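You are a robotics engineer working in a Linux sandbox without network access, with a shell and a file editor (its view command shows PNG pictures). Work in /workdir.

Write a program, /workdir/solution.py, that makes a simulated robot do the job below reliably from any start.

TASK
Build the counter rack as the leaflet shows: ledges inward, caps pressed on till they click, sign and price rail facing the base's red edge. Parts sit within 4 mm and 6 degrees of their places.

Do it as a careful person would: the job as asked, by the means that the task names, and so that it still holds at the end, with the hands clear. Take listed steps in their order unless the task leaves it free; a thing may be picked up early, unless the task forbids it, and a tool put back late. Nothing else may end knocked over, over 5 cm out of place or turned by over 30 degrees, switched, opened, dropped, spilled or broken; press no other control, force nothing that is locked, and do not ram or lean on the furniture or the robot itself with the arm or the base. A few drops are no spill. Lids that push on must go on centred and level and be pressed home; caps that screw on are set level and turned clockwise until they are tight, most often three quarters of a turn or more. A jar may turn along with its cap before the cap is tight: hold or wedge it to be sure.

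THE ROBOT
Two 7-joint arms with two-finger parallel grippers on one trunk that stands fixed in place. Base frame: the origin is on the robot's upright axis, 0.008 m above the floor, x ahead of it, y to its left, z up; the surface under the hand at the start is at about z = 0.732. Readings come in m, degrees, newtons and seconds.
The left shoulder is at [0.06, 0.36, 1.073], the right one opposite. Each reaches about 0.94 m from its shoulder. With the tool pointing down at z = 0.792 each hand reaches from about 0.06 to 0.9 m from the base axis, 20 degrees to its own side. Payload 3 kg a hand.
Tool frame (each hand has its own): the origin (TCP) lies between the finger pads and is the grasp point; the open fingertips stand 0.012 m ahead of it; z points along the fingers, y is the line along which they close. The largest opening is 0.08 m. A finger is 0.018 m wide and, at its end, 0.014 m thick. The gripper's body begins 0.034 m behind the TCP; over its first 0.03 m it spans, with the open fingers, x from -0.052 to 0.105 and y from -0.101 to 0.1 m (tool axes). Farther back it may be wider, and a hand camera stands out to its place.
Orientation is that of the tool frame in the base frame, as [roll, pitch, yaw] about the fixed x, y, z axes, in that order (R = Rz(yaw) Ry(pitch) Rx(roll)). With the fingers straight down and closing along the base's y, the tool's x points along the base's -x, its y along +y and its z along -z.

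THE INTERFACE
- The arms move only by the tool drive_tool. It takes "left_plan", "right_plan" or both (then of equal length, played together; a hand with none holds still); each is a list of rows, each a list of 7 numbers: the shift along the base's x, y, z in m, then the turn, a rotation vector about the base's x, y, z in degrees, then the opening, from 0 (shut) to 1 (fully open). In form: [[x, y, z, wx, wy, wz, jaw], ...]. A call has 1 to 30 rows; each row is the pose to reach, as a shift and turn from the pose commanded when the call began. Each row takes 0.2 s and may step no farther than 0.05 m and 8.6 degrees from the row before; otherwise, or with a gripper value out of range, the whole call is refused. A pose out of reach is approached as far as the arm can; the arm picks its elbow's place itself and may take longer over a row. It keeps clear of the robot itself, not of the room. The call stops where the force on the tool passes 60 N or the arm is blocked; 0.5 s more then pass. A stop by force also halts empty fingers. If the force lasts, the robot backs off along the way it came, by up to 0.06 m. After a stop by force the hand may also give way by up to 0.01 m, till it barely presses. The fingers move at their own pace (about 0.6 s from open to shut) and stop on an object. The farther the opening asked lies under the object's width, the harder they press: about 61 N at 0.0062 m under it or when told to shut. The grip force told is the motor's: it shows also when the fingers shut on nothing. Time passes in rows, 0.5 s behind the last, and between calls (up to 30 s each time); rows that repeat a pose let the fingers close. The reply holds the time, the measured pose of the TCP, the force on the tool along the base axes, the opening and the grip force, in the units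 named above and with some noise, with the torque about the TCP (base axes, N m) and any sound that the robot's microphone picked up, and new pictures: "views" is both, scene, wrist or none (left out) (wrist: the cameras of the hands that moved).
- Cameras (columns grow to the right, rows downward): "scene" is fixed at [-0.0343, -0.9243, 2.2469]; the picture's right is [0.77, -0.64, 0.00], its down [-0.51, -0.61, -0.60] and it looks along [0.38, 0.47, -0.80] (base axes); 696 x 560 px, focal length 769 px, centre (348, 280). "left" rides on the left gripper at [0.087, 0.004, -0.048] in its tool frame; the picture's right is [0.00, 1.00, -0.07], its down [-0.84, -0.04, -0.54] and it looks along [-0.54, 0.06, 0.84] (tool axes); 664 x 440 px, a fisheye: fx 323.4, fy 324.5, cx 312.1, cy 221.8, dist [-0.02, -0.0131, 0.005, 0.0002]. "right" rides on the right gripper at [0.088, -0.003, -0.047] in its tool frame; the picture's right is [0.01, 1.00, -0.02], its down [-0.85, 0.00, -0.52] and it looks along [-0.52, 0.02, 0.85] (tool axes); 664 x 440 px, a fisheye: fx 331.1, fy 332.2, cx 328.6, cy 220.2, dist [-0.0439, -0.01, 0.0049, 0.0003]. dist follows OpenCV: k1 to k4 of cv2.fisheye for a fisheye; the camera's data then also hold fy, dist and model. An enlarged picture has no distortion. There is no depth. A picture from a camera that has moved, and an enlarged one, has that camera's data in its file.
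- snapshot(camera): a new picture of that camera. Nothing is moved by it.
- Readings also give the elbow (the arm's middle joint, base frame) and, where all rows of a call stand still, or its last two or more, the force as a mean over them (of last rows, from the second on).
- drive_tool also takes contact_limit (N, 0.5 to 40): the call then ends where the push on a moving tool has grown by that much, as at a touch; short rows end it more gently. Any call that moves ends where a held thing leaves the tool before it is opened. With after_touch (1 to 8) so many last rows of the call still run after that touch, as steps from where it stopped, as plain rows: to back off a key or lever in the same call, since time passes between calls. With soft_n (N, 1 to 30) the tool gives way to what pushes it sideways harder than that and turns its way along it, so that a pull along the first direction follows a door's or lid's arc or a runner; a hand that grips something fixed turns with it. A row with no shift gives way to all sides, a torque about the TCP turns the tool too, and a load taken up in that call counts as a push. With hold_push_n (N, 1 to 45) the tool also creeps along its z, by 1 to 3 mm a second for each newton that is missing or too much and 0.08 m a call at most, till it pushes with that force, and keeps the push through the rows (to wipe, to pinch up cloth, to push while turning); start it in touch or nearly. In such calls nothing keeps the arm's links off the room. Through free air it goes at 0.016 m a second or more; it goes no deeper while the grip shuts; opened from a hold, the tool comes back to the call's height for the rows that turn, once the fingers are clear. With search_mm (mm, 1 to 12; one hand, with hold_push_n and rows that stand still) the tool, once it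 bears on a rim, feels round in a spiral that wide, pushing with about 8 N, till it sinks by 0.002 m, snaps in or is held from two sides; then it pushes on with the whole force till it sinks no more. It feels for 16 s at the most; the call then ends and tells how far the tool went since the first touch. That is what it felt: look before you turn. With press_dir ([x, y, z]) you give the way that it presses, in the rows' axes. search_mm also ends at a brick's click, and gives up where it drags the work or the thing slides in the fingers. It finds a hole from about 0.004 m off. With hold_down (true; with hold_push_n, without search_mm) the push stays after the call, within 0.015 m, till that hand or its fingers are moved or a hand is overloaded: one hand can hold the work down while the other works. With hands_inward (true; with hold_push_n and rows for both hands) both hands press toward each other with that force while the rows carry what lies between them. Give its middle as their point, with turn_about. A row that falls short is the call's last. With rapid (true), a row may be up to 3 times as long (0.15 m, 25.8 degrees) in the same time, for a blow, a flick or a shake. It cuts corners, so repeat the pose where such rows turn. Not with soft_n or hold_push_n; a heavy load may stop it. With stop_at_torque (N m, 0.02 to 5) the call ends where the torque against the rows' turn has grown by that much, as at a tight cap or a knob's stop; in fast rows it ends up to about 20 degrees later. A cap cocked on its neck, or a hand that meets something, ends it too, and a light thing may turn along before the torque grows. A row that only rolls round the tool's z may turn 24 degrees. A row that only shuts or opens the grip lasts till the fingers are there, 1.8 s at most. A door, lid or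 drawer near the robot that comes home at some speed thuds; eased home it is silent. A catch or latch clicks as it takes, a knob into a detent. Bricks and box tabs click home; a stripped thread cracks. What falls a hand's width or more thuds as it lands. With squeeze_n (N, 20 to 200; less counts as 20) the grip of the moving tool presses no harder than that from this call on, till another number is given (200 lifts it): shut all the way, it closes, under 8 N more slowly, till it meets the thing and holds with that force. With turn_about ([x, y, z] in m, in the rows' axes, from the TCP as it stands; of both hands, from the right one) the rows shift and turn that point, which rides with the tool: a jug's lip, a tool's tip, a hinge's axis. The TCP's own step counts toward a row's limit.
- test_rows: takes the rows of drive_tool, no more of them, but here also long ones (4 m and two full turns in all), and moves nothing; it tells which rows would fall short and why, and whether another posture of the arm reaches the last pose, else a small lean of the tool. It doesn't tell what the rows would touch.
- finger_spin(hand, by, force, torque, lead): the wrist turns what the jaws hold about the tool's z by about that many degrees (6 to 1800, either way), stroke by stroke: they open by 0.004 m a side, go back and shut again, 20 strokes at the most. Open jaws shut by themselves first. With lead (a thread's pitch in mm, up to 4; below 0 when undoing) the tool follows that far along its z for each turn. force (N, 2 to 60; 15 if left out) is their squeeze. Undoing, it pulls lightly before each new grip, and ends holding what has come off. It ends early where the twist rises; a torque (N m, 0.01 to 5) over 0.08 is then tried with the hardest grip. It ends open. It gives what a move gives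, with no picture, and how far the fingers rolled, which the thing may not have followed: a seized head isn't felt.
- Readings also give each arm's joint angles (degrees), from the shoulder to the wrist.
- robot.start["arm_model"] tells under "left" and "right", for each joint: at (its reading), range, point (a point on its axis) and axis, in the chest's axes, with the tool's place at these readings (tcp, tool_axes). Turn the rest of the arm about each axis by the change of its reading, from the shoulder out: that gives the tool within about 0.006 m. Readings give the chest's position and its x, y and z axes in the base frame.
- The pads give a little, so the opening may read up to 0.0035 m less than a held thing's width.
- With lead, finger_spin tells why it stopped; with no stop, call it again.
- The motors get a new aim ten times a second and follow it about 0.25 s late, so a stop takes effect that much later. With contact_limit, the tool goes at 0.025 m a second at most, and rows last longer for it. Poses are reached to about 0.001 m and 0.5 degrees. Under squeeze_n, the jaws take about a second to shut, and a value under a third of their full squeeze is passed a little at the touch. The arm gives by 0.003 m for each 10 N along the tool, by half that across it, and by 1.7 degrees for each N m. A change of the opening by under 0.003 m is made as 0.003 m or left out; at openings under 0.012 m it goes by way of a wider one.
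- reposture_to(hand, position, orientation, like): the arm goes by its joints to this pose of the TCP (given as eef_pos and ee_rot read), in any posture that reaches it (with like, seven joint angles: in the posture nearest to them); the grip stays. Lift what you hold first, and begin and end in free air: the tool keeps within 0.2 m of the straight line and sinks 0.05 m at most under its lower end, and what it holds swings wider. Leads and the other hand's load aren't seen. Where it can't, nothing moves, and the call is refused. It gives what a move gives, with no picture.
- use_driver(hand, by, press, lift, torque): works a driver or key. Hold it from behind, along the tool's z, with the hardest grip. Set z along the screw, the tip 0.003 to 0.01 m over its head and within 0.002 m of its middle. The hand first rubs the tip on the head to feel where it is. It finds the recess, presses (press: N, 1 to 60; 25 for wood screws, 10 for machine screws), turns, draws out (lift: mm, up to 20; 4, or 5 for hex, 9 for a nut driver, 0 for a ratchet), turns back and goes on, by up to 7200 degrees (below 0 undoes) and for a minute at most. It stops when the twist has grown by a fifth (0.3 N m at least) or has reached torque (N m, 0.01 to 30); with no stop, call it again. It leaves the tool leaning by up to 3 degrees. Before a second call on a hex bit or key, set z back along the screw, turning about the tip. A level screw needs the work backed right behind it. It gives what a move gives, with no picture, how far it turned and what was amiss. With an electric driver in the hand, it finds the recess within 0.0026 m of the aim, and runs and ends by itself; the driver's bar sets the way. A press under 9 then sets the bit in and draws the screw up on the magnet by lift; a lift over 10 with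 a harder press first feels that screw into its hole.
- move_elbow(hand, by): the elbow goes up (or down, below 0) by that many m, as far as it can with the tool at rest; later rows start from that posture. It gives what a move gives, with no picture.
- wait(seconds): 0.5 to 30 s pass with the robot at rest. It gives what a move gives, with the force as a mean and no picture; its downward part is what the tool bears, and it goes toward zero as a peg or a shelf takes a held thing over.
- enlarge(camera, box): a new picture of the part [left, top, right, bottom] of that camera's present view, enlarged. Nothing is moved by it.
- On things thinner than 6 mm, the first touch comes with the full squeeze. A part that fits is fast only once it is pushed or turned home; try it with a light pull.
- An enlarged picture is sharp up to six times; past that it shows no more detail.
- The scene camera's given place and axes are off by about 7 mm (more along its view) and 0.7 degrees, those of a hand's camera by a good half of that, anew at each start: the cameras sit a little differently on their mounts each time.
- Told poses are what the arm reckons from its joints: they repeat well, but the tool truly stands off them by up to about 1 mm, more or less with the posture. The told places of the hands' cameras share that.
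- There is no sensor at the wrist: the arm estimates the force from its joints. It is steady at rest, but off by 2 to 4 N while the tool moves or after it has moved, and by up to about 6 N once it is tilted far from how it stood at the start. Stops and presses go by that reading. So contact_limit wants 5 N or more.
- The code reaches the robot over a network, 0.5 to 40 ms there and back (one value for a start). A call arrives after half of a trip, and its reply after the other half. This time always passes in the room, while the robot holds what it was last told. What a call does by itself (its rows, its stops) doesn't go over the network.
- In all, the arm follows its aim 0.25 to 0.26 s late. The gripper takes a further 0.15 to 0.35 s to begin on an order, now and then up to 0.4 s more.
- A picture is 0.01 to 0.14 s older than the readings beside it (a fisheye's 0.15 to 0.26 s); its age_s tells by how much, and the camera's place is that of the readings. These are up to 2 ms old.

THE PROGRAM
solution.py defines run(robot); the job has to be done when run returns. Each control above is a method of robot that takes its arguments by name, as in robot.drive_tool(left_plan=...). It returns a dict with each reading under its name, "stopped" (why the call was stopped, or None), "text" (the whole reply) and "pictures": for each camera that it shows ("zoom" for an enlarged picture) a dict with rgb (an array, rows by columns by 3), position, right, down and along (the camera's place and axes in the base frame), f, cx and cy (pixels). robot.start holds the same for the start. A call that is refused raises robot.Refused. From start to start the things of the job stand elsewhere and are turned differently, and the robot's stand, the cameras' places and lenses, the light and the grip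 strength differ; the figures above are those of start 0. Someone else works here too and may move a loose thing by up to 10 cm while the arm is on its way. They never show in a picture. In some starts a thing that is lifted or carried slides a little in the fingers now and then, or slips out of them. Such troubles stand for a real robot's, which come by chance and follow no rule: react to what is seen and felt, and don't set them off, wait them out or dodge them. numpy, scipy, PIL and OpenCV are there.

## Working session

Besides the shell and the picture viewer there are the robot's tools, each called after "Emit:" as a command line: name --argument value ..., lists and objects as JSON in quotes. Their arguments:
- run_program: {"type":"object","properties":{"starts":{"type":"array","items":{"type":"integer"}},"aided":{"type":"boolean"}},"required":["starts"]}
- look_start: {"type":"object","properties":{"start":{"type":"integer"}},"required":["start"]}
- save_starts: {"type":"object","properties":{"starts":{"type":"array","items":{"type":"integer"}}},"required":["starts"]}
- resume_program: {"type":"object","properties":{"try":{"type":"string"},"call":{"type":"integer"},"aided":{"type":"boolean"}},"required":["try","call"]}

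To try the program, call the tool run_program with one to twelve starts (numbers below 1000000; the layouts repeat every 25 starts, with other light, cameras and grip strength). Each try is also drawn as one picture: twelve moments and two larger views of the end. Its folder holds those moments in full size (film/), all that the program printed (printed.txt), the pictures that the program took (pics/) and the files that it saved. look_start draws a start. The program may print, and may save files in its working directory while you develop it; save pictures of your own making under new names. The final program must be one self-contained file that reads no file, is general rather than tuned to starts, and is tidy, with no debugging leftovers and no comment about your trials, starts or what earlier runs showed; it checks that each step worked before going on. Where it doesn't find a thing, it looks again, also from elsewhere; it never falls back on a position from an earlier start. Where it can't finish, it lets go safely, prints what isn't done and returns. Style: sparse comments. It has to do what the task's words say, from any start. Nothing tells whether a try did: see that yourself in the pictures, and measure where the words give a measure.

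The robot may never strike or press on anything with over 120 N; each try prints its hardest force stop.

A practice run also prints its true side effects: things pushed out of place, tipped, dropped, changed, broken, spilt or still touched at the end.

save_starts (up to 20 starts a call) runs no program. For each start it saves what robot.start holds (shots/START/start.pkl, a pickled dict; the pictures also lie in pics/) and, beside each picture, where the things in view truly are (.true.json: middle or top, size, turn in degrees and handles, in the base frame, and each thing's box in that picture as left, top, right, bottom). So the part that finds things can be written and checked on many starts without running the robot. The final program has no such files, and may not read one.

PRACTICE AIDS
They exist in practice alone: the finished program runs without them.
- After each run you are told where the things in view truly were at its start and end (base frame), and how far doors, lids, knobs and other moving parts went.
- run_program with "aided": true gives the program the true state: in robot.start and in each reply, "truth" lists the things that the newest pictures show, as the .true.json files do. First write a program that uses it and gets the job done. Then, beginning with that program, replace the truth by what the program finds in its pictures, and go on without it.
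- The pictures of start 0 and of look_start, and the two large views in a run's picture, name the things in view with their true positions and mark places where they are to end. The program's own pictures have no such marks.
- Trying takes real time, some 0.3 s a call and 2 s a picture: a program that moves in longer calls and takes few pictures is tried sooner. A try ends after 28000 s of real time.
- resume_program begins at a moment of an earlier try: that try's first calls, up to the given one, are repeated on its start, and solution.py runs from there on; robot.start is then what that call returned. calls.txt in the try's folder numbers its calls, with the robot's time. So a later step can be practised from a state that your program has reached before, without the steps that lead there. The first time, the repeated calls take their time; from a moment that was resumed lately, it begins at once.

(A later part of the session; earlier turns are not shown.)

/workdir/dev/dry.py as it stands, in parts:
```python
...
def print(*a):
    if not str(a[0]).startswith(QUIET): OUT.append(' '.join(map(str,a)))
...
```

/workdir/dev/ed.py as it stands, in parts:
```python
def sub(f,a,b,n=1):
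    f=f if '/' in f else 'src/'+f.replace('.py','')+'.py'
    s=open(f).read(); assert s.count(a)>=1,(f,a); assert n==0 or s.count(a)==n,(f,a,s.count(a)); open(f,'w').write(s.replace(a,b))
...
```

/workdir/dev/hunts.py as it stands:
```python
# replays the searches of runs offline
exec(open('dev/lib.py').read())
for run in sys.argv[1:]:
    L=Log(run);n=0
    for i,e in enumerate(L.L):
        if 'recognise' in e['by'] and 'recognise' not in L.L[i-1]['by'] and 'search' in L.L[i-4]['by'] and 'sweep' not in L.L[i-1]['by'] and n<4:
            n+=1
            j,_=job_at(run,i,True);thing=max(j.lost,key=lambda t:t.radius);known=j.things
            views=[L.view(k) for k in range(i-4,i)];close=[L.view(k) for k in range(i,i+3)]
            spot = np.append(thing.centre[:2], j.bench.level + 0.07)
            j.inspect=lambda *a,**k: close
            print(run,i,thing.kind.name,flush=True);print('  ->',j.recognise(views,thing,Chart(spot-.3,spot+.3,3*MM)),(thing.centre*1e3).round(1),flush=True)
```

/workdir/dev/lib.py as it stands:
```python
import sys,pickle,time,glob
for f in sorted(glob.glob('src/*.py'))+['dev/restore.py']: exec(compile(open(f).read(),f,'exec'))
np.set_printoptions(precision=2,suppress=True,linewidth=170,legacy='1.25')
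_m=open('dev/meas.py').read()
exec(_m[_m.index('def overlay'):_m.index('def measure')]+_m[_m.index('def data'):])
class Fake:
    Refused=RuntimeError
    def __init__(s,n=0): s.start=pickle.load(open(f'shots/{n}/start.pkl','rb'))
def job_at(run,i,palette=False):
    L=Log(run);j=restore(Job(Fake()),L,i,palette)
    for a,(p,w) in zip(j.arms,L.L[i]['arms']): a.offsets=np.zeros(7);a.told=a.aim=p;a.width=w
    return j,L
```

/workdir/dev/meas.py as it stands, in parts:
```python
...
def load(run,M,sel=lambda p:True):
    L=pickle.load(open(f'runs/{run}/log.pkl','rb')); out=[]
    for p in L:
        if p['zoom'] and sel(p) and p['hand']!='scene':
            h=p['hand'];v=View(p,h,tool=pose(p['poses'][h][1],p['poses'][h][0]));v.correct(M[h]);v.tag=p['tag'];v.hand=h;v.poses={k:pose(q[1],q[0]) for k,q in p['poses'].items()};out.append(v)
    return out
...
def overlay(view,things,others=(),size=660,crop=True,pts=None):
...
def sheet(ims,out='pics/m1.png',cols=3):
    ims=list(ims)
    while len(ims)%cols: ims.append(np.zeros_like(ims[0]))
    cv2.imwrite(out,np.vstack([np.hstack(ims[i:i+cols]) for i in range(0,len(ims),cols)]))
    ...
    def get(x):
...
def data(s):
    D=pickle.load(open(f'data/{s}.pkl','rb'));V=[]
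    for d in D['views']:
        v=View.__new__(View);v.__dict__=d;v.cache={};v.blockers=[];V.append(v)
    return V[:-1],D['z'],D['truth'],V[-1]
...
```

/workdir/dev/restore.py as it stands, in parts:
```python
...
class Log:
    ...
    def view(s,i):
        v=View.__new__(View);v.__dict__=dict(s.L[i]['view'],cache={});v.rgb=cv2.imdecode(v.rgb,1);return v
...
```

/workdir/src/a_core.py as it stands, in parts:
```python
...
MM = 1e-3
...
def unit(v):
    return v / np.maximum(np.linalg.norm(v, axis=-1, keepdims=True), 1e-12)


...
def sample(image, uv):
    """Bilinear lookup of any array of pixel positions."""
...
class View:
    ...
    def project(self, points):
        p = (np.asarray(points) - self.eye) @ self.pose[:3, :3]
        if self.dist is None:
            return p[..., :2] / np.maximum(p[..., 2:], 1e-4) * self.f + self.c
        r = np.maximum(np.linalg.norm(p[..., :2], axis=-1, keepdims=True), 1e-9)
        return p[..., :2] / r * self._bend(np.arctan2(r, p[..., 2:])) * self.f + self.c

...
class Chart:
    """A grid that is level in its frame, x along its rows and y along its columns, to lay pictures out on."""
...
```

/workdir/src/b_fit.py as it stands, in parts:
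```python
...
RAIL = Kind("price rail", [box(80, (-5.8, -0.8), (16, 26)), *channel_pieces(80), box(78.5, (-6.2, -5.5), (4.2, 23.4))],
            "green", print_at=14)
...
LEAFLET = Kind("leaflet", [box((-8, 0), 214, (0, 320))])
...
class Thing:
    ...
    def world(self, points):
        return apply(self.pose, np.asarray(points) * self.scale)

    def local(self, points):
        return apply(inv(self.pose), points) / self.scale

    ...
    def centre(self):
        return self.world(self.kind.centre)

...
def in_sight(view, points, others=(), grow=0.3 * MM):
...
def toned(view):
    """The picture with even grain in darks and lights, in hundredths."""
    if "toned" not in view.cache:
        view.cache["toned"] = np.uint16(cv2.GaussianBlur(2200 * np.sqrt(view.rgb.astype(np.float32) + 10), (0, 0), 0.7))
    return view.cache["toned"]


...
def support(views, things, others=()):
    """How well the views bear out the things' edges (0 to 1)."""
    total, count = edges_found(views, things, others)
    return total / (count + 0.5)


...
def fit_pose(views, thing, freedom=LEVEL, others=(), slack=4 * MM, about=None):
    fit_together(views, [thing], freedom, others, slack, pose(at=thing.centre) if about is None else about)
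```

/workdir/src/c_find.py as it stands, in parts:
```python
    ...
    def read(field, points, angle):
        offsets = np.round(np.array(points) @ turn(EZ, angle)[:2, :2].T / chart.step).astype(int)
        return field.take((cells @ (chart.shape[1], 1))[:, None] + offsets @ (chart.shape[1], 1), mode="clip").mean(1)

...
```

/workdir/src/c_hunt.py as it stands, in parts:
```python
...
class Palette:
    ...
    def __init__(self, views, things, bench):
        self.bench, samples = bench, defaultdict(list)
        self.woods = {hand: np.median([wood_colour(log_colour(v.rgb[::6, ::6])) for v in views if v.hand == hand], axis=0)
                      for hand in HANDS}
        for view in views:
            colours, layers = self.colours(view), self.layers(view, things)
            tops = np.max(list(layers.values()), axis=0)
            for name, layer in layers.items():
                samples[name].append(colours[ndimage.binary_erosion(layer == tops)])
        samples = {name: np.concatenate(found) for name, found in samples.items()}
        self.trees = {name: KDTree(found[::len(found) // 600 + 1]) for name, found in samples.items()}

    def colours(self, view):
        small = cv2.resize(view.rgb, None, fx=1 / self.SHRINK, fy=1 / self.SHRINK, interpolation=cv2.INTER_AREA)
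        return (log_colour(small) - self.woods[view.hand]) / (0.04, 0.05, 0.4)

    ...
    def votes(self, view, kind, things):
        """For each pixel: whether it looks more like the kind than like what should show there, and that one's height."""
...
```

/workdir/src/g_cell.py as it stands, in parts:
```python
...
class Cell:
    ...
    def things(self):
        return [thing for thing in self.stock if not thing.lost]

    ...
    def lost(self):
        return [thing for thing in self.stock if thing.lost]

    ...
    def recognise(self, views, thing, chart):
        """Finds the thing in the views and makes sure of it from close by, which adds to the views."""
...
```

```bash
cd /workdir && export OMP_NUM_THREADS=1; sed -n 60,225p src/c_find.py; cat > dev/t1.py <<'E'
exec(open('dev/lib.py').read())
j,L=job_at('037_42',298,True)
thing=j.lost[0];known=j.things
ims=[]
for i in (294,295,296,297,298,299):
    v=L.view(i);vo=j.palette.votes(v,RAIL,known)[...,0]
    ims+=[cv2.resize(v.rgb[...,::-1],(330,330)),cv2.resize(cv2.cvtColor(np.uint8(127+127*vo),cv2.COLOR_GRAY2BGR),(330,330))]
sheet(ims,cols=4)
print(len(j.palette.trees['price rail'].data), j.palette.trees['price rail'].data[::12])
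print([ (c,t) for c,tr in L.truth.items() for t in tr if 'rail' in t['name'] and 1450<c<1470][-1])
E
python3 dev/t1.py
```

```text
    weights = np.repeat(np.sqrt(half) * (-1, 1), 2) / (2 * np.sqrt(half).sum())
    cells = np.argwhere(ndimage.maximum_filter(member, 3 + int(min(half) / chart.step)) > 0.35)
    cells = cells[(cells % (1 + (min(size) > 0.04)) == 0).all(1)]
    score, best = np.zeros(len(cells)), np.zeros(len(cells))

    def read(field, points, angle):
        offsets = np.round(np.array(points) @ turn(EZ, angle)[:2, :2].T / chart.step).astype(int)
        return field.take((cells @ (chart.shape[1], 1))[:, None] + offsets @ (chart.shape[1], 1), mode="clip").mean(1)

    for angle in np.arange(0, 180, np.degrees(1.5 * chart.step / max(half))):
        outline = sum(w * read(edges, side, angle) for w, side in zip(weights, sides))
        value = (0.1 + (outline * np.exp(-2j * np.radians(angle))).real) * read(member, core, angle) ** 2
        best[value > score], score = angle, np.maximum(score, value)
    found = []
    while len(found) < count and score.max(initial=0) > 0.03:
        k = np.argmax(score)
        T = upright(*chart.place(cells[k, ::-1]), 0, best[k])
        found.append((score[k], T))
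        score[np.all(np.abs((cells - cells[k]) * chart.step @ T[:2, :2]) < half + 6 * MM, axis=1)] = 0
    return found


def print_vote(view, thing, others):
    front, faces = unit(thing.middle - view.eye) @ thing.pose[:3, 1], thing.kind.pieces[0][:, 1]
    y = faces.min() if front > 0 else faces.max()
    line = thing.world([(x, y, thing.kind.print_at * MM) for x in np.linspace(-0.06, 0.06, 80)])
    seen = in_sight(view, line, others)
    if seen.sum() <= 40 or abs(front) < 0.25:
        return 0.0
    shade = np.log(sample(view.rgb, view.project(line[seen]))[:, 1] + 12.0)
    return front * (2 * ramp(np.percentile(np.abs(shade[2:] - shade[:-2]), 70), 0.04, 0.11) - 1)


def hollow_vote(view, cap, others):
    inward = unit(cap.centre - view.eye) @ cap.pose[:3, 2]
    end = cap.world([np.array([x, y, 16 * (inward < 0)]) * MM for x, y in itertools.product(range(-7, 8), repeat=2)])
    if abs(inward) < 0.3 or not in_sight(view, end, others).all():
        return 0.0
    dark, light = np.percentile(sample(toned(view), view.project(end)).mean(1), (5, 95))
    return inward * (2 * ramp(light / dark, 1.08, 1.26) - 1)


def ledge_vote(view, beam, others):
    """Goes by colour, as the beam's shadow can have the outline of a ledge."""
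    strip = [(x * beam.kind.high[0], y * MM, 3.4 * MM) for x in np.linspace(-0.7, 0.7, 30) for y in (6, 9, 12)]
    vote = 0.0
    for sign, guess in ((1, beam), (-1, beam.turned(EZ, 180))):
        points = guess.world(strip)
        seen = in_sight(view, points, [*others, guess])
        if seen.sum() < 25:
            return 0.0
        vote += sign * sample(tint_map(view, beam.kind.tint), view.project(points[seen])).mean() / 255
    return vote * (abs(vote) > 0.25)


def faces_right(views, thing, others=()):
    """False if the views show the thing's print, hollow or ledge on the side that should be plain."""
    vote = {CAP: hollow_vote, RAIL: print_vote, SIGN: print_vote, LONG: ledge_vote, SHORT: ledge_vote}.get(thing.kind)
    return not vote or sum(vote(view, thing, [other for other in others if other is not thing]) for view in views) >= 0


def best_views(views, thing, others=(), count=5):
    """The views that show most of the thing."""
    points = thing.world(thing.kind.skin[::len(thing.kind.skin) // 40])
    others = [other for other in others if other is not thing]
    worth = [in_sight(v, points, others).mean() ** 2 * v.f[0] / np.linalg.norm(v.eye - thing.centre) for v in views]
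    return [views[k] for k in np.argsort(worth)[::-1][:count] if worth[k] > 0]


def overlap(a, b):
    if np.linalg.norm(a.centre - b.centre) > a.radius + b.radius:
        return False
    return (b.kind.gaps(b.local(a.world(a.kind.skin))) < 1.5 * MM).mean() > 0.25


def likeliest(views, guesses, others):
    """The support of the guess with most evidence for it, and that guess."""
    if not guesses:
        return 0.0, None
    total, count = np.transpose([edges_found(views, [guess], others) for guess in guesses])
    k = np.argmax(total - 0.55 * count)
    return total[k] / (count[k] + 0.5), guesses[k]


def best_fit(views, guesses, freedom=LEVEL, others=(), slack=4 * MM, about=None):
    for guess in guesses:
        fit_pose(views, guess, freedom, others, slack, about)
    return likeliest(views, [guess for guess in guesses if faces_right(views, guess, others)] or guesses, others)


def locate(chart, views, kind, scale, level, count=1, others=(), least=0.55):
    """Up to `count` things of a kind that stand upright on a level."""
    main = kind.pieces[0] * scale
    size, rest = np.ptp(main, axis=0)[:2], shift(*-main.mean(0)[:2], level)
    yaws = QUARTERS[::1 if np.ptp(size) < MM else 2]
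    found, tries = [], 0
    for score, T in rectangles(chart, views, level + main[:, 2].max(), size, kind.tint, count + 20):
        if tries > count + 5 or len(found) == count and found[-1][0] > score * (0.95 - 0.8 * least):
            break
        known = [*others, *(thing for _, thing in found)]
        guesses = [Thing(kind, T @ turn(EZ, yaw) @ rest, scale) for yaw in yaws[:len(yaws) // len(kind.symmetries)]]
        if any(overlap(guesses[0], other) for other in known):
            continue
        near, tries = best_views(views, guesses[0], known), tries + 1
        jogged = [guess.moved(T @ shift(x * MM, y * MM) @ inv(T) @ guess.pose) for guess in guesses
                  for x, y in ((0, 0), (7, 0), (-7, 0), (0, 4), (0, -4))]
        for guess in jogged:
            fit_pose(near, guess, others=known)
        worth, thing = likeliest(near, [guess for guess in jogged if faces_right(views, guess, known)], known)
        print('   located',kind.name,round(score,2),T[:2,3],round(worth,2))  #D
        if worth > least and not any(overlap(thing, other) for other in known):
            found = sorted([*found, (score * (worth - 0.8 * least), thing)], key=first, reverse=True)[:count]
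    return [thing for _, thing in found]


def size_up(views, base, level):
    """Fits the base's place and the scale that all parts share."""
    for slack in (10 * MM, 2 * MM):
        T, scale = upright(*base.pose[:2, 3], level, yaw_of(base.pose)), base.scale

        def arrange(x):
            base.pose, base.scale = T @ twist([x[0], x[1], 0, 0, 0, x[2]]), scale + x[3]

        fit(best_views(views, base, count=8), [base], arrange, (0.01, 0.01, 0.1, 0.05), slack=slack)


def find_leaflet(views, base):
    """The leaflet's board behind the base: the leaning plane on which the views agree about its print."""
    greys = [np.log(np.float32(view.rgb).mean(2) + 12) for view in views]
    prints = [np.tanh(25 * (cv2.GaussianBlur(grey, (0, 0), 3) - cv2.GaussianBlur(grey, (0, 0), 12))) for grey in greys]

    def lay_out(foot, images):
        chart = Chart((0.04, -0.56), (0.2, 0.56), 4 * MM, foot @ turn(EY, -90))
        shades, valid = map(np.array, zip(*(chart.draw(view, 0, image) for view, image in zip(views, images))))
        return shades * valid, valid, chart.xy[0, :, 1]

    def agreement(foot):
        shades, valid, _ = lay_out(foot, prints)
        return ((shades.sum(0) ** 2 - (shades ** 2).sum(0)) / (valid.sum(0) + 2)).sum()

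    foot = max((upright(base.corners[:, 0].max() + x, 0, base.pose[2, 3], yaw) @ turn(EY, 30)
                for x in np.arange(0.01, 0.22, 5 * MM) for yaw in range(-18, 19, 2)), key=agreement)
    shades, valid, y = lay_out(foot, greys)
    brightness = np.percentile(shades.sum(0) / np.maximum(valid.sum(0), 1), 90, axis=0)
    rise = ndimage.gaussian_filter1d(brightness, 1.5, order=1) * ndimage.binary_erosion(brightness > 0, iterations=8)
    widths = y - y[:, None]
    i, j = np.unravel_index(np.argmax((rise[:, None] - rise) * (np.abs(widths - 0.42) < 0.08)), widths.shape)
    return Thing(LEAFLET, foot @ shift(y=(y[i] + y[j]) / 2), widths[i, j] / 0.42)


def find_bench(views, level, things):
    """The bench top with its near, left and right sides."""
    chart = Chart((0.36, -0.9), (0.85, 0.9), 3 * MM)
    edges = edge_field(chart, views, level)
    used = np.concatenate([thing.corners[:, :2] for thing in things])

    def side(yaw):
        normal = turn(EZ, yaw)[:2, 0]
        start = (used @ normal).max() + 3 * MM
        bins = np.clip((chart.xy @ normal - start) / chart.step + 1, 0, 130).astype(int)
        strength = ndimage.mean((edges * np.exp(-2j * np.radians(yaw))).real, bins, np.arange(1, bins.max() - 1))
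        strength[np.bincount(bins.ravel())[1:-2] < 120] = 0
        return strength.max(), [*normal, start + chart.step * np.argmax(strength > 0.5 * strength.max())]

    yaw = max(np.arange(168, 192, 0.4), key=lambda yaw: side(yaw)[0])
    return Bench(level, [side(yaw + k)[1] for k in (0, 90, -90)])
527 [[ -1.4    7.47   0.81]
 [ -1.     7.85   0.69]
 [-13.83   0.01  -0.77]
 [-10.24   1.73  -0.33]
 [ -2.65   7.31   1.29]
 [-18.95  -1.67  -0.34]
 [ -9.11   2.54   0.25]
 [ -1.55   8.     1.39]
 [ -1.54   8.08   1.12]
 [ -0.27   7.01  -0.22]
 [ -8.54   2.76   0.09]
 [ -1.47   7.61   1.22]
 [ -1.12   8.17   1.1 ]
 [-12.92   0.48  -0.31]
 [ -1.88   1.22  -1.11]
 [ -0.44   7.4   -0.25]
 [-12.71   0.03  -0.58]
 [ -0.2    6.61  -0.3 ]
 [-16.87  -2.04  -0.59]
 [-20.11  -2.05  -0.58]
 [ -5.54   4.43   0.13]
 [ -0.99   8.04   1.28]
 [ -6.07  -0.51  -1.61]
 [ -1.55   7.31   0.8 ]
 [-18.55  -2.02  -0.76]
 [ -1.14   7.72   0.4 ]
 [-21.87  -3.34  -1.39]
 [-20.11  -2.65  -0.68]
 [ -1.94   7.34   1.04]
 [-14.32  -0.88  -0.68]
 [ -1.09   7.94   1.04]
 [-16.12  -2.19  -0.51]
 [ -1.35   8.13   1.25]
 [ -0.9    7.17   0.29]
 [ -1.07   8.07   1.21]
 [-17.09  -1.51  -0.84]
 [ -1.16   7.69   0.68]
 [-13.78  -1.68  -0.71]
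 [ -1.24   9.87  -1.38]
 [ -2.29   8.5   -2.05]
 [ -1.76   7.87  -2.16]
 [ -1.73   7.1    0.39]
 [ -1.85  10.35  -1.68]
 [ -1.82   9.93  -1.77]]
(1469, {'name': 'green price rail', 'centre': [0.603, 0.025, 0.913], 'size': [0.16, 0.012, 0.026], 'yaw': -82.0, 'tilt': 90, 'foot_top_z': [0.907, 0.918]})
```

View /workdir/pics/m1.png

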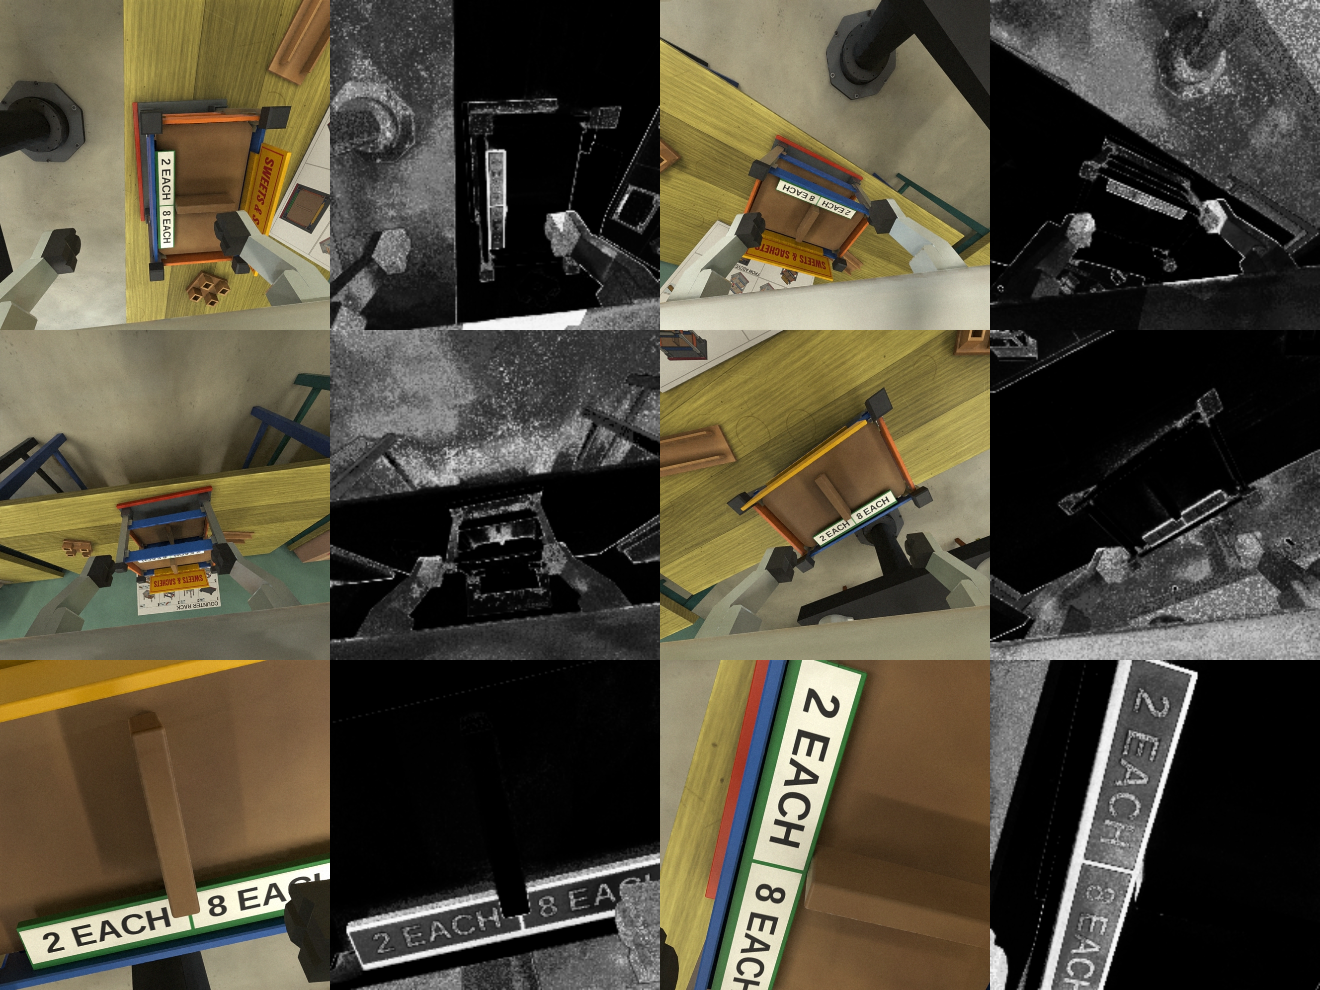

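```bash
cd /workdir && export OMP_NUM_THREADS=1; cat > dev/t1.py <<'E'
exec(open('dev/lib.py').read())
j,L=job_at('037_42',298,True)
thing=j.lost[0];known=j.things
for i in (294,295,297,298,299):
    v=L.view(i);c=j.palette.colours(v);m=c[...,2]>np.percentile(c[...,2],99.5)
    print(v.hand,np.median(c[m],0),v.rgb.reshape(-1,3).max(0),np.median(c.reshape(-1,3),0))
for n,t in j.palette.trees.items():
    d=t.data;print(n,np.median(d[d[:,2]>np.percentile(d[:,2],90)],0),np.median(d[d[:,2]<np.percentile(d[:,2],30)],0))
print(j.palette.woods)
E
python3 dev/t1.py; grep -l "hunt price" runs/*/printed.txt
```

```text
left [-2.28  9.18  1.94] [255 255 254] [-1.32  6.97  0.15]
left [-2.57  9.83  1.87] [255 253 232] [-1.59  7.67  0.43]
left [-2.46  9.28  1.83] [252 254 232] [-0.58  3.68  0.05]
left [-2.78 10.68  2.2 ] [255 255 255] [ 3.26  4.46 -0.53]
left [-2.4   9.57  2.1 ] [255 255 234] [ 3.28  3.62 -0.45]
bench [-0.57  0.27  0.8 ] [ 0.13 -0.66 -0.39]
room [-1.92  8.72  1.09] [-2.    8.2  -1.09]
long beam [-9.46 18.3   0.33] [-10.92  19.58  -1.57]
short beam [0.01 6.81 0.39] [13.38 -3.32 -1.55]
board [2.48 4.32 0.4 ] [ 3.66  3.61 -0.4 ]
sign stand [4.09 2.63 0.3 ] [ 4.49  1.48 -1.23]
base [-3.01  9.78 -0.11] [-2.78  9.59 -1.1 ]
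post stand [ 4.44  3.68 -0.08] [ 3.96  2.62 -1.4 ]
cap [-2.13 10.27 -0.98] [-0.79  8.56 -2.11]
sign [-2.78  8.84  0.72] [  5.75 -18.98  -1.59]
price rail [-1.27  7.99  1.27] [-11.53   0.11  -1.19]
post [-3.12  8.77  0.81] [-1.4   7.85 -1.2 ]
leaflet [-2.11  9.69  1.65] [-1.55  8.27 -0.67]
{'left': array([ 0.11, -0.58,  4.69], dtype=float32), 'right': array([ 0.12, -0.6 ,  4.8 ], dtype=float32)}
runs/017_start0/printed.txt
runs/017_start10/printed.txt
runs/017_start9/printed.txt
runs/027_start134/printed.txt
runs/028_start50/printed.txt
runs/028_start52/printed.txt
runs/028_start53/printed.txt
runs/028_start56/printed.txt
runs/032_start152/printed.txt
runs/032_start54/printed.txt
runs/032_start60/printed.txt
runs/032_start61/printed.txt
runs/033_start60/printed.txt
runs/034_start75/printed.txt
runs/034_start77/printed.txt
runs/035_start12/printed.txt
runs/035_start15/printed.txt
runs/035_start16/printed.txt
runs/037_start40/printed.txt
runs/037_start41/printed.txt
runs/037_start42/printed.txt
```

```bash
cd /workdir && export OMP_NUM_THREADS=1; cp -r src data/src_bak8; cat dev/ed.py; python3 - <<'E'
exec(open('dev/ed.py').read())
sub('c_hunt',"""        samples = {name: np.concatenate(found) for name, found in samples.items()}
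        self.trees = {name: KDTree(found[::len(found) // 600 + 1]) for name, found in samples.items()}
""","""        samples = {name: np.concatenate(found)[::sum(map(len, found)) // 600 + 1] for name, found in samples.items()}
        # Turned to the light, the rail's label is as white as the leaflet's paper.
        samples[RAIL.name] = [*samples[RAIL.name], *sorted(samples[LEAFLET.name], key=lambda colour: -colour[2])[:40]]
        self.trees = {name: KDTree(found) for name, found in samples.items()}
""")
E
time python3 dev/hunts.py 037_42
```

```text
def sub(f,a,b,n=1):
    f=f if '/' in f else 'src/'+f.replace('.py','')+'.py'
    s=open(f).read(); assert s.count(a)>=1,(f,a); assert n==0 or s.count(a)==n,(f,a,s.count(a)); open(f,'w').write(s.replace(a,b))
def cut(f,a,b,new):
    f=f if '/' in f else 'src/'+f.replace('.py','')+'.py'
    s=open(f).read(); i=s.index(a); j=s.index(b,i) if b else len(s); open(f,'w').write(s[:i]+new+s[j:])
037_42 30 long beam
   hunt long beam 0.91 0.40 [0.56 0.04 0.76] 1 low -0.2
   hunt long beam 0.88 0.56 [0.56 0.04 0.76] 0 low 0.0
  -> True [561.9  43.1 758.6]
037_42 105 long beam
   hunt long beam 0.92 0.24 [ 0.64 -0.4   0.76] 84 low 0.9
   hunt long beam 0.86 0.38 [ 0.64 -0.4   0.76] 84 low -0.9
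  -> True [ 640.1 -398.   764.6]
037_42 112 long beam
   hunt long beam 0.91 0.22 [ 0.7  -0.38  0.75] 90 low -0.6
   hunt long beam 0.86 0.38 [ 0.7  -0.38  0.75] 90 low 0.0
  -> True [ 699.3 -384.6  752.7]
037_42 194 cap
   hunt cap 0.00 0.11 [0.69 0.05 0.8 ] 68 low 32.8
  -> False [639.7 137.7 979.8]
real	0m35.522s
user	0m35.199s
sys	0m0.316s
```

```bash
cd /workdir && export OMP_NUM_THREADS=1; cat > dev/hunts.py <<'E'
# replays the searches of runs offline: [K=kind] [N=4] python3 dev/hunts.py run ...
exec(open('dev/lib.py').read())
import os
for run in sys.argv[1:]:
    L=Log(run);n=0
    for i,e in enumerate(L.L):
        if 'recognise' in e['by'] and 'recognise' not in L.L[i-1]['by'] and 'search' in L.L[i-4]['by'] and 'sweep' not in L.L[i-1]['by'] and n<int(os.environ.get('N',4)):
            if not any(k[0].startswith(os.environ.get('K','')) for k in e['lost']): continue
            n+=1
            j,_=job_at(run,i,True);thing=max(j.lost,key=lambda t:t.radius);known=j.things
            views=[L.view(k) for k in range(i-4,i)];close=[L.view(k) for k in range(i,i+3)]
            spot = np.append(thing.centre[:2], j.bench.level + 0.07)
            j.inspect=lambda *a,**k: close
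            print(run,i,thing.kind.name,flush=True);print('  ->',j.recognise(views,thing,Chart(spot-.3,spot+.3,3*MM)),(thing.centre*1e3).round(1),flush=True)
E
K=price N=8 python3 dev/hunts.py 037_42
```

```text
037_42 298 price rail
   hunt price rail 0.72 -0.11 [0.6  0.02 0.91] 91 low 158.1
   hunt price rail 0.80 0.08 [0.6  0.02 0.91] 98 low 158.2
  -> True [601.6  24.6 914.5]
037_42 328 price rail
   hunt price rail 0.79 -0.11 [0.6  0.02 0.91] 90 low 157.9
   hunt price rail 0.77 0.08 [0.6  0.03 0.91] 90 low 157.9
  -> True [603.   25.3 913.8]
037_42 362 price rail
   hunt price rail 0.75 -0.17 [0.6  0.03 0.91] 94 low 158.1
   hunt price rail 0.71 0.09 [0.6  0.03 0.92] 118 low 159.4
  -> True [603.5  25.6 916.1]
037_42 374 price rail
   hunt price rail 0.74 -0.22 [0.61 0.03 0.91] 93 low 157.5
   hunt price rail 0.76 0.07 [0.6  0.03 0.91] 89 low 157.1
  -> True [602.8  25.1 913.4]
037_42 404 price rail
   hunt price rail 0.63 -0.12 [0.6  0.02 0.91] 63 low 150.0
   hunt price rail 0.72 0.12 [0.6  0.03 0.91] 90 low 158.2
  -> True [603.2  25.3 914.3]
037_42 438 price rail
   hunt price rail 0.74 -0.19 [0.6  0.02 0.91] 91 low 158.4
   hunt price rail 0.75 0.09 [0.6  0.02 0.91] 90 low 157.8
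  -> True [603.1  24.9 913.8]
037_42 450 price rail
   hunt price rail 0.81 -0.08 [0.61 0.03 0.9 ] 4 low 142.8
   hunt price rail 0.70 0.06 [0.6  0.03 0.92] 117 low 159.9
  -> True [603.8  25.3 916.5]
037_42 461 price rail
   hunt price rail 0.72 -0.11 [0.6  0.04 0.91] 139 low 136.9
   hunt price rail 0.68 -0.11 [0.6  0.05 0.92] 104 low 160.4
  -> True [598.8  46.6 917.2]
```

```bash
cd /workdir && export OMP_NUM_THREADS=1; cat > dev/t1.py <<'E'
exec(open('dev/lib.py').read())
j,L=job_at('037_42',438,True)
thing=j.lost[0];known=j.things
i=438
views=[L.view(k) for k in range(i-4,i)];close=[L.view(k) for k in range(i,i+3)]
spot = np.append(thing.centre[:2], j.bench.level + 0.07)
j.inspect=lambda *a,**k: close
j.recognise(views,thing,Chart(spot-.3,spot+.3,3*MM))
pickle.dump(thing.pose,open('data/rail42.pkl','wb'))
ims=[]
for k in (438,439,440,362,363,369):
    v=L.view(k);print(k,support([v],[thing],known));ims.append(overlay(v,[thing],known,660,pts=thing.corners))
sheet(ims,cols=3)
E
python3 dev/t1.py; grep -n "def overlay" -A22 dev/meas.py
```

```text
   hunt price rail 0.74 -0.19 [0.6  0.02 0.91] 91 low 158.4
   hunt price rail 0.75 0.09 [0.6  0.02 0.91] 90 low 157.8
438 0.6551049923918721
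439 0.7271039558536051
440 0.7628914403600766
362 0.6511401608036509
363 0.6589338208325174
369 0.8402774574929022
16:def overlay(view,things,others=(),size=660,crop=True,pts=None):
17-    ms=[Marks(view,t,[*things,*others],spacing=3) for t in things]
18-    uv=np.concatenate([m.uv for m in ms]) if pts is None else view.project(pts)
19-    if crop and len(uv):
20-        lo,hi=uv.min(0)-12,uv.max(0)+12
21-    else: lo,hi=np.zeros(2),view.size
22-    k=size/max(hi-lo)
23-    im=cv2.warpAffine(view.rgb[...,::-1],np.array([[k,0,-lo[0]*k],[0,k,-lo[1]*k]]),(size,size),flags=cv2.INTER_CUBIC)
24-    for m in ms:
25-        for p,o,s in zip((m.uv-lo)*k,m.step,m.step):
26-            cv2.circle(im,tuple(np.round(p*8).astype(int)),6,(0,255,0) if o else (255,255,0) if s else (255,0,255),-1,cv2.LINE_AA,3)
27-    return im
28-def sheet(ims,out='pics/m1.png',cols=3):
29-    ims=list(ims)
30-    while len(ims)%cols: ims.append(np.zeros_like(ims[0]))
31-    cv2.imwrite(out,np.vstack([np.hstack(ims[i:i+cols]) for i in range(0,len(ims),cols)]))
32-def measure(views,build,dims,poses,free,stages=(4,2,1,.6,.4,.4),dspread=2,fixed=(),tint=None):
33-    names=[k for k in dims if k not in fixed]; nd=len(names); nf=len(free)
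34-    x=np.zeros(nd+nf*len(poses)+3*len(views))
35-    spread=np.array([dspread*MM]*nd+[(.01 if k<3 else .1) for k in free]*len(poses)+[.3*MM]*3*len(views))
36-    base=[v.pose.copy() for v in views]
37-    def get(x):
38-        d=dict(dims)
```

View /workdir/pics/m1.png

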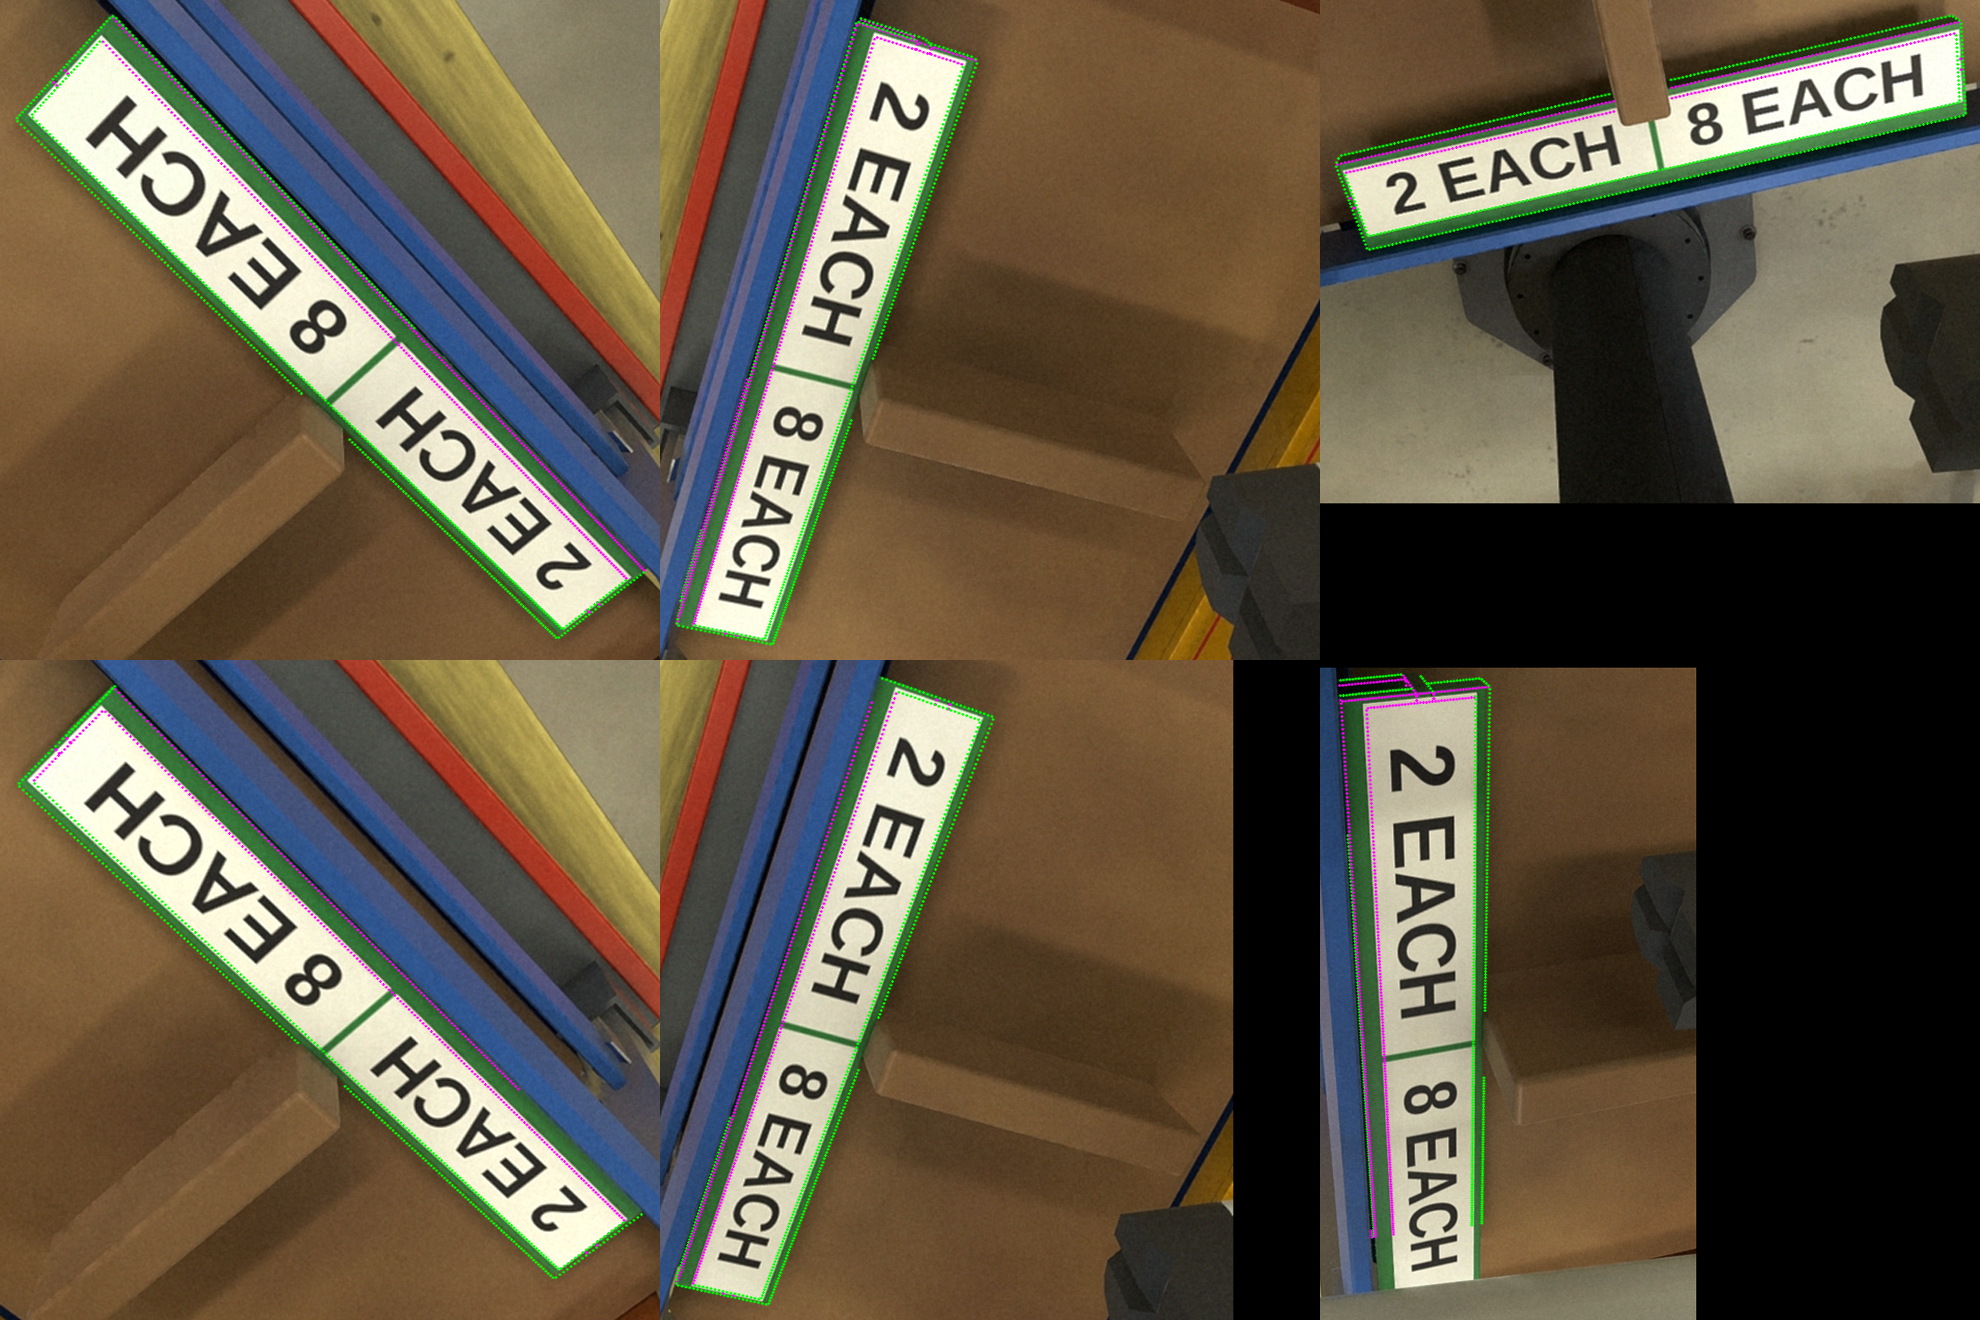

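```bash
cd /workdir && sed -n 32,80p dev/meas.py; cat dev/m3.py | head -30
```

```text
def measure(views,build,dims,poses,free,stages=(4,2,1,.6,.4,.4),dspread=2,fixed=(),tint=None):
    names=[k for k in dims if k not in fixed]; nd=len(names); nf=len(free)
    x=np.zeros(nd+nf*len(poses)+3*len(views))
    spread=np.array([dspread*MM]*nd+[(.01 if k<3 else .1) for k in free]*len(poses)+[.3*MM]*3*len(views))
    base=[v.pose.copy() for v in views]
    def get(x):
        d=dict(dims)
        for k,v in zip(names,x): d[k]+=v/MM
        Ts=[]
        for i,T in enumerate(poses):
            v=np.zeros(6);v[list(free)]=x[nd+nf*i:nd+nf*(i+1)];Ts.append(T@twist(v))
        for i,v in enumerate(views):
            v.pose=shift(*x[nd+nf*len(poses)+3*i:][:3])@base[i]; v.eye=v.pose[:3,3]
        return d,Ts
    for st in stages:
        d,Ts=get(x); SHAPES['m']=Shape(build(**d),tint); th=[Thing('m',T) for T in Ts]
        pairs=[(i,Marks(v,t,th,5,4*(st<3))) for v in views for i,t in enumerate(th)]; pairs=[(i,m) for i,m in pairs if len(m.uv)]
        sizes=[np.maximum(st*MM*m.view.f[0]/m.depth,1.6) for _,m in pairs]
        marks=[m.search(int(np.median(s)+2)) for (_,m),s in zip(pairs,sizes)]
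        E=SHAPES['m'].ends
        def shifts(x):
            d,Ts=get(x);C=np.concatenate(build(**d))*MM
            return np.concatenate([m.shifts(apply(Ts[i],C[E[m.edge,0]]*(1-m.part[:,None])+C[E[m.edge,1]]*m.part[:,None])) for i,m in pairs])
        sp=spread.copy()
        if st>2: sp[:nd]*=.02
        x,cov=settle(marks,shifts,x,sp,[np.concatenate(sizes)*k for k in np.geomspace(.7,.25,8)])
    d,Ts=get(x); SHAPES['m']=Shape(build(**d),tint); th=[Thing('m',T) for T in Ts]
    print({k:'%.2f'%(d[k]/.979) for i,k in enumerate(names)})
    for t in th: print('  ',t.at*1e3,'yaw %.2f tilt %.2f'%(yaw_of(t.pose),tilt_of(t.pose)),'%.2f %d'%support(views,t,th))
    print('  view shifts',np.abs(x[nd+nf*len(poses):]).max()*1e3)
    return th
def data(s):
    D=pickle.load(open(f'data/{s}.pkl','rb'));V=[]
    for d in D['views']:
        v=View.__new__(View);v.__dict__=d;v.cache={};v.blockers=[];V.append(v)
    return V[:-1],D['z'],D['truth'],V[-1]
STARTS=[0,26,2,3,4,5,6,7,8,9,10,11]
KINDS={k.name:k for k in (BASE,POST,LONG,SHORT,BOARD,CAP,RAIL,SIGN)}
def things_of(s): return [Thing(KINDS[n],T,c) for n,T,c in pickle.load(open(f'data/{s}.pkl','rb'))['things']]
exec(open('dev/meas.py').read())
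M=pickle.load(open('dev/mount1.pkl','rb'))
V=load('005_start1',M); R=[v for v in V if v.hand=='right' and 500<v.f[0]<1200]; Lf=[v for v in V if v.hand=='left']
P=load('004_start1',M)[:6]
def post(w,H,b,e,o,i,tp,z1,z2,ft,ph,vd):
    out=[box(w,w,(0,H),b)]
    for z in (z1,z2):
        parts=[box((w-1,e),o,(z-ft,z))]+[prism([(k*o,z),(k*o,z+ph),(k*tp,z+ph),(k*i,z+ph-vd),(k*i,z)],(w-1,e),0) for k in (-1,1)]
        out+=parts+[apply(turn(EZ,90),p) for p in parts]
    return out
d=dict(w=8.8,H=170.3,b=1.1,e=18.6,o=5.3,i=2.8,tp=4.7,z1=47,z2=134.5,ft=3,ph=14.5,vd=4)
SHAPES['p']=Shape(post(**d))
Ts=[]
for c,yaw in [((.846,-.262),117),((.799,-.286),27),((.881,-.311),27),((.83,-.347),-63)]:
    best=[]
    for k in range(4):
        t=Thing('p',upright(*c,.758,27+90*k)@shift(-.0049,-.0049))
        s=fit_pose(P,t,(5,5,0,0,0,3));best.append((s[0],k,t.pose))
    print([round(b[0],2) for b in best]);Ts.append(max(best)[2])
th=measure(P,post,d,Ts,(0,1,3,4,5),fixed=('b',),stages=(1,.8,.6,.4,.4,.4))
ims=[overlay(P[k],th) for k in (3,5)]
def cap(w,h,b): return [np.concatenate([box(w,w,(0,h-b)),box(w-b,w-b,(1,h))])]
v=[v for v in R if v.tag=='base' and v.f[0]>800][0]
Ts=[]
for uv in [(202/.75,(622-498)/.75),(330/.75,(843-498)/.75)]:
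    p=v.on_level(np.array([uv]),.7465+.012)[0];best=[]
    for y in range(0,90,15):
        SHAPES['c']=Shape(cap(11.5,15,1.5));t=Thing('c',upright(p[0],p[1],.7465,y));best.append((fit_pose(R[:8],t)[0],y,t.pose))
    Ts.append(max(best)[2])
th=measure(R,cap,dict(w=11.5,h=15,b=1.5),Ts,(0,1,5),stages=(2,2,1,.6,.4,.4));ims.append(overlay([v for v in R if v.tag=='long'][1],th[1:]))
```

```bash
cd /workdir && export OMP_NUM_THREADS=1; cat > dev/t1.py <<'E'
exec(open('dev/lib.py').read())
from scipy.optimize import least_squares
def meas(views,thing,known):
    rows=[]
    for v in views:
        e=thing.local(v.eye)/MM
        if e[1]>-40: continue
        out=[]
        for axis,lo,hi in ((2,1.5,6.5),(2,21,25.3),(0,-79.8,-76),(0,76,79.8)):
            s=np.arange(lo,hi,.05);o=np.linspace(-70,70,60) if axis==2 else np.linspace(7,20,20)
            P=np.zeros((len(o),len(s),3));P[...,1]=-6.2;P[...,axis]=s;P[...,2-axis]=o[:,None]
            W=thing.world(P*MM);ok=in_sight(v,W[:,0],known)&in_sight(v,W[:,-1],known)
            if ok.sum()<8: out.append(np.nan);continue
            g=sample(toned(v),v.project(W[ok])).astype(float).mean((0,2));d=np.abs(ndimage.gaussian_filter1d(g,3,order=1))
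            out.append(s[np.argmax(d)])
        print('  dir',unit(e-(0,-6,14)),np.array(out),'h %.2f l %.2f'%(out[1]-out[0],out[3]-out[2]),'sup %.2f'%support([v],[thing],known))
j,L=job_at('037_42',438)
thing=j.lost[0];known=j.things;thing.pose=pickle.load(open('data/rail42.pkl','rb'));print(thing.scale)
meas([L.view(k) for k in (438,439,440,362,363,364,369)],thing,known)
for run in ('037_37','037_39','037_40','037_43','035_12','035_13'):
    L=Log(run);n=len(L.L)-1;T=L.things(n);t=next(t for t in T if t.kind is RAIL);known=[k for k in T if k is not t]
    V=[L.view(k) for k in range(n-3,n+1)];fit_pose(V,t,(2,2,2,2,2,2),known);print(run,t.scale);meas(V,t,known)
E
python3 dev/t1.py
```

```text
0.9985582181360534
  dir [ 0.27 -0.94 -0.21] [  3.35  23.45 -78.8   79.1 ] h 20.10 l 157.90 sup 0.66
  dir [-0.45 -0.88 -0.14] [  3.85  23.95 -79.35  78.85] h 20.10 l 158.20 sup 0.73
  dir [-0.05 -0.89  0.45] [  4.15  24.25 -78.7   79.3 ] h 20.10 l 158.00 sup 0.76
  dir [ 0.35 -0.89 -0.27] [  3.65  23.8  -78.55  79.4 ] h 20.15 l 157.95 sup 0.65
  dir [-0.34 -0.92 -0.22] [  3.7   23.9  -79.25  79.1 ] h 20.20 l 158.35 sup 0.66
  dir [ 0.06 -0.93  0.37] [  4.15  24.25 -78.7   79.35] h 20.10 l 158.05 sup 0.76
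  dir [-0.73 -0.67 -0.16] [  3.7   23.75 -79.4     nan] h 20.05 l nan sup 0.84
037_37 0.9831893624455339
  dir [-0.56 -0.64  0.52] [  4.05  24.55 -79.5   79.25] h 20.50 l 158.75 sup 0.88
037_39 1.000487860785253
  dir [ 0.26 -0.42  0.87] [  4.45  24.5  -79.4   79.45] h 20.05 l 158.85 sup 0.64
  dir [-0.65 -0.45  0.61] [  4.5   24.75 -79.5   79.2 ] h 20.25 l 158.70 sup 0.73
037_40 1.0261974594452488
  dir [-0.19 -0.25  0.95] [  3.25  24.95 -79.25  79.3 ] h 21.70 l 158.55 sup 0.89
  dir [ 0.49 -0.72  0.49] [  4.    24.65 -79.3   79.35] h 20.65 l 158.65 sup 0.88
037_43 0.9664068690192555
  dir [-0.59 -0.16  0.79] [  4.1  25.  -79.5  77.9] h 20.90 l 157.40 sup 0.93
  dir [ 0.1  -0.79  0.6 ] [  4.    24.55 -79.5   79.3 ] h 20.55 l 158.80 sup 0.80
035_12 0.9836394893190524
  dir [-0.41 -0.37  0.83] [  4.4   24.95 -79.1   79.35] h 20.55 l 158.45 sup 0.68
035_13 0.9297913817645027
  dir [-0.19 -0.25  0.95] [  3.85  25.   -79.    79.  ] h 21.15 l 158.00 sup 0.85
  dir [ 0.43 -0.74  0.51] [  3.95  24.5  -79.4   79.3 ] h 20.55 l 158.70 sup 0.92
```

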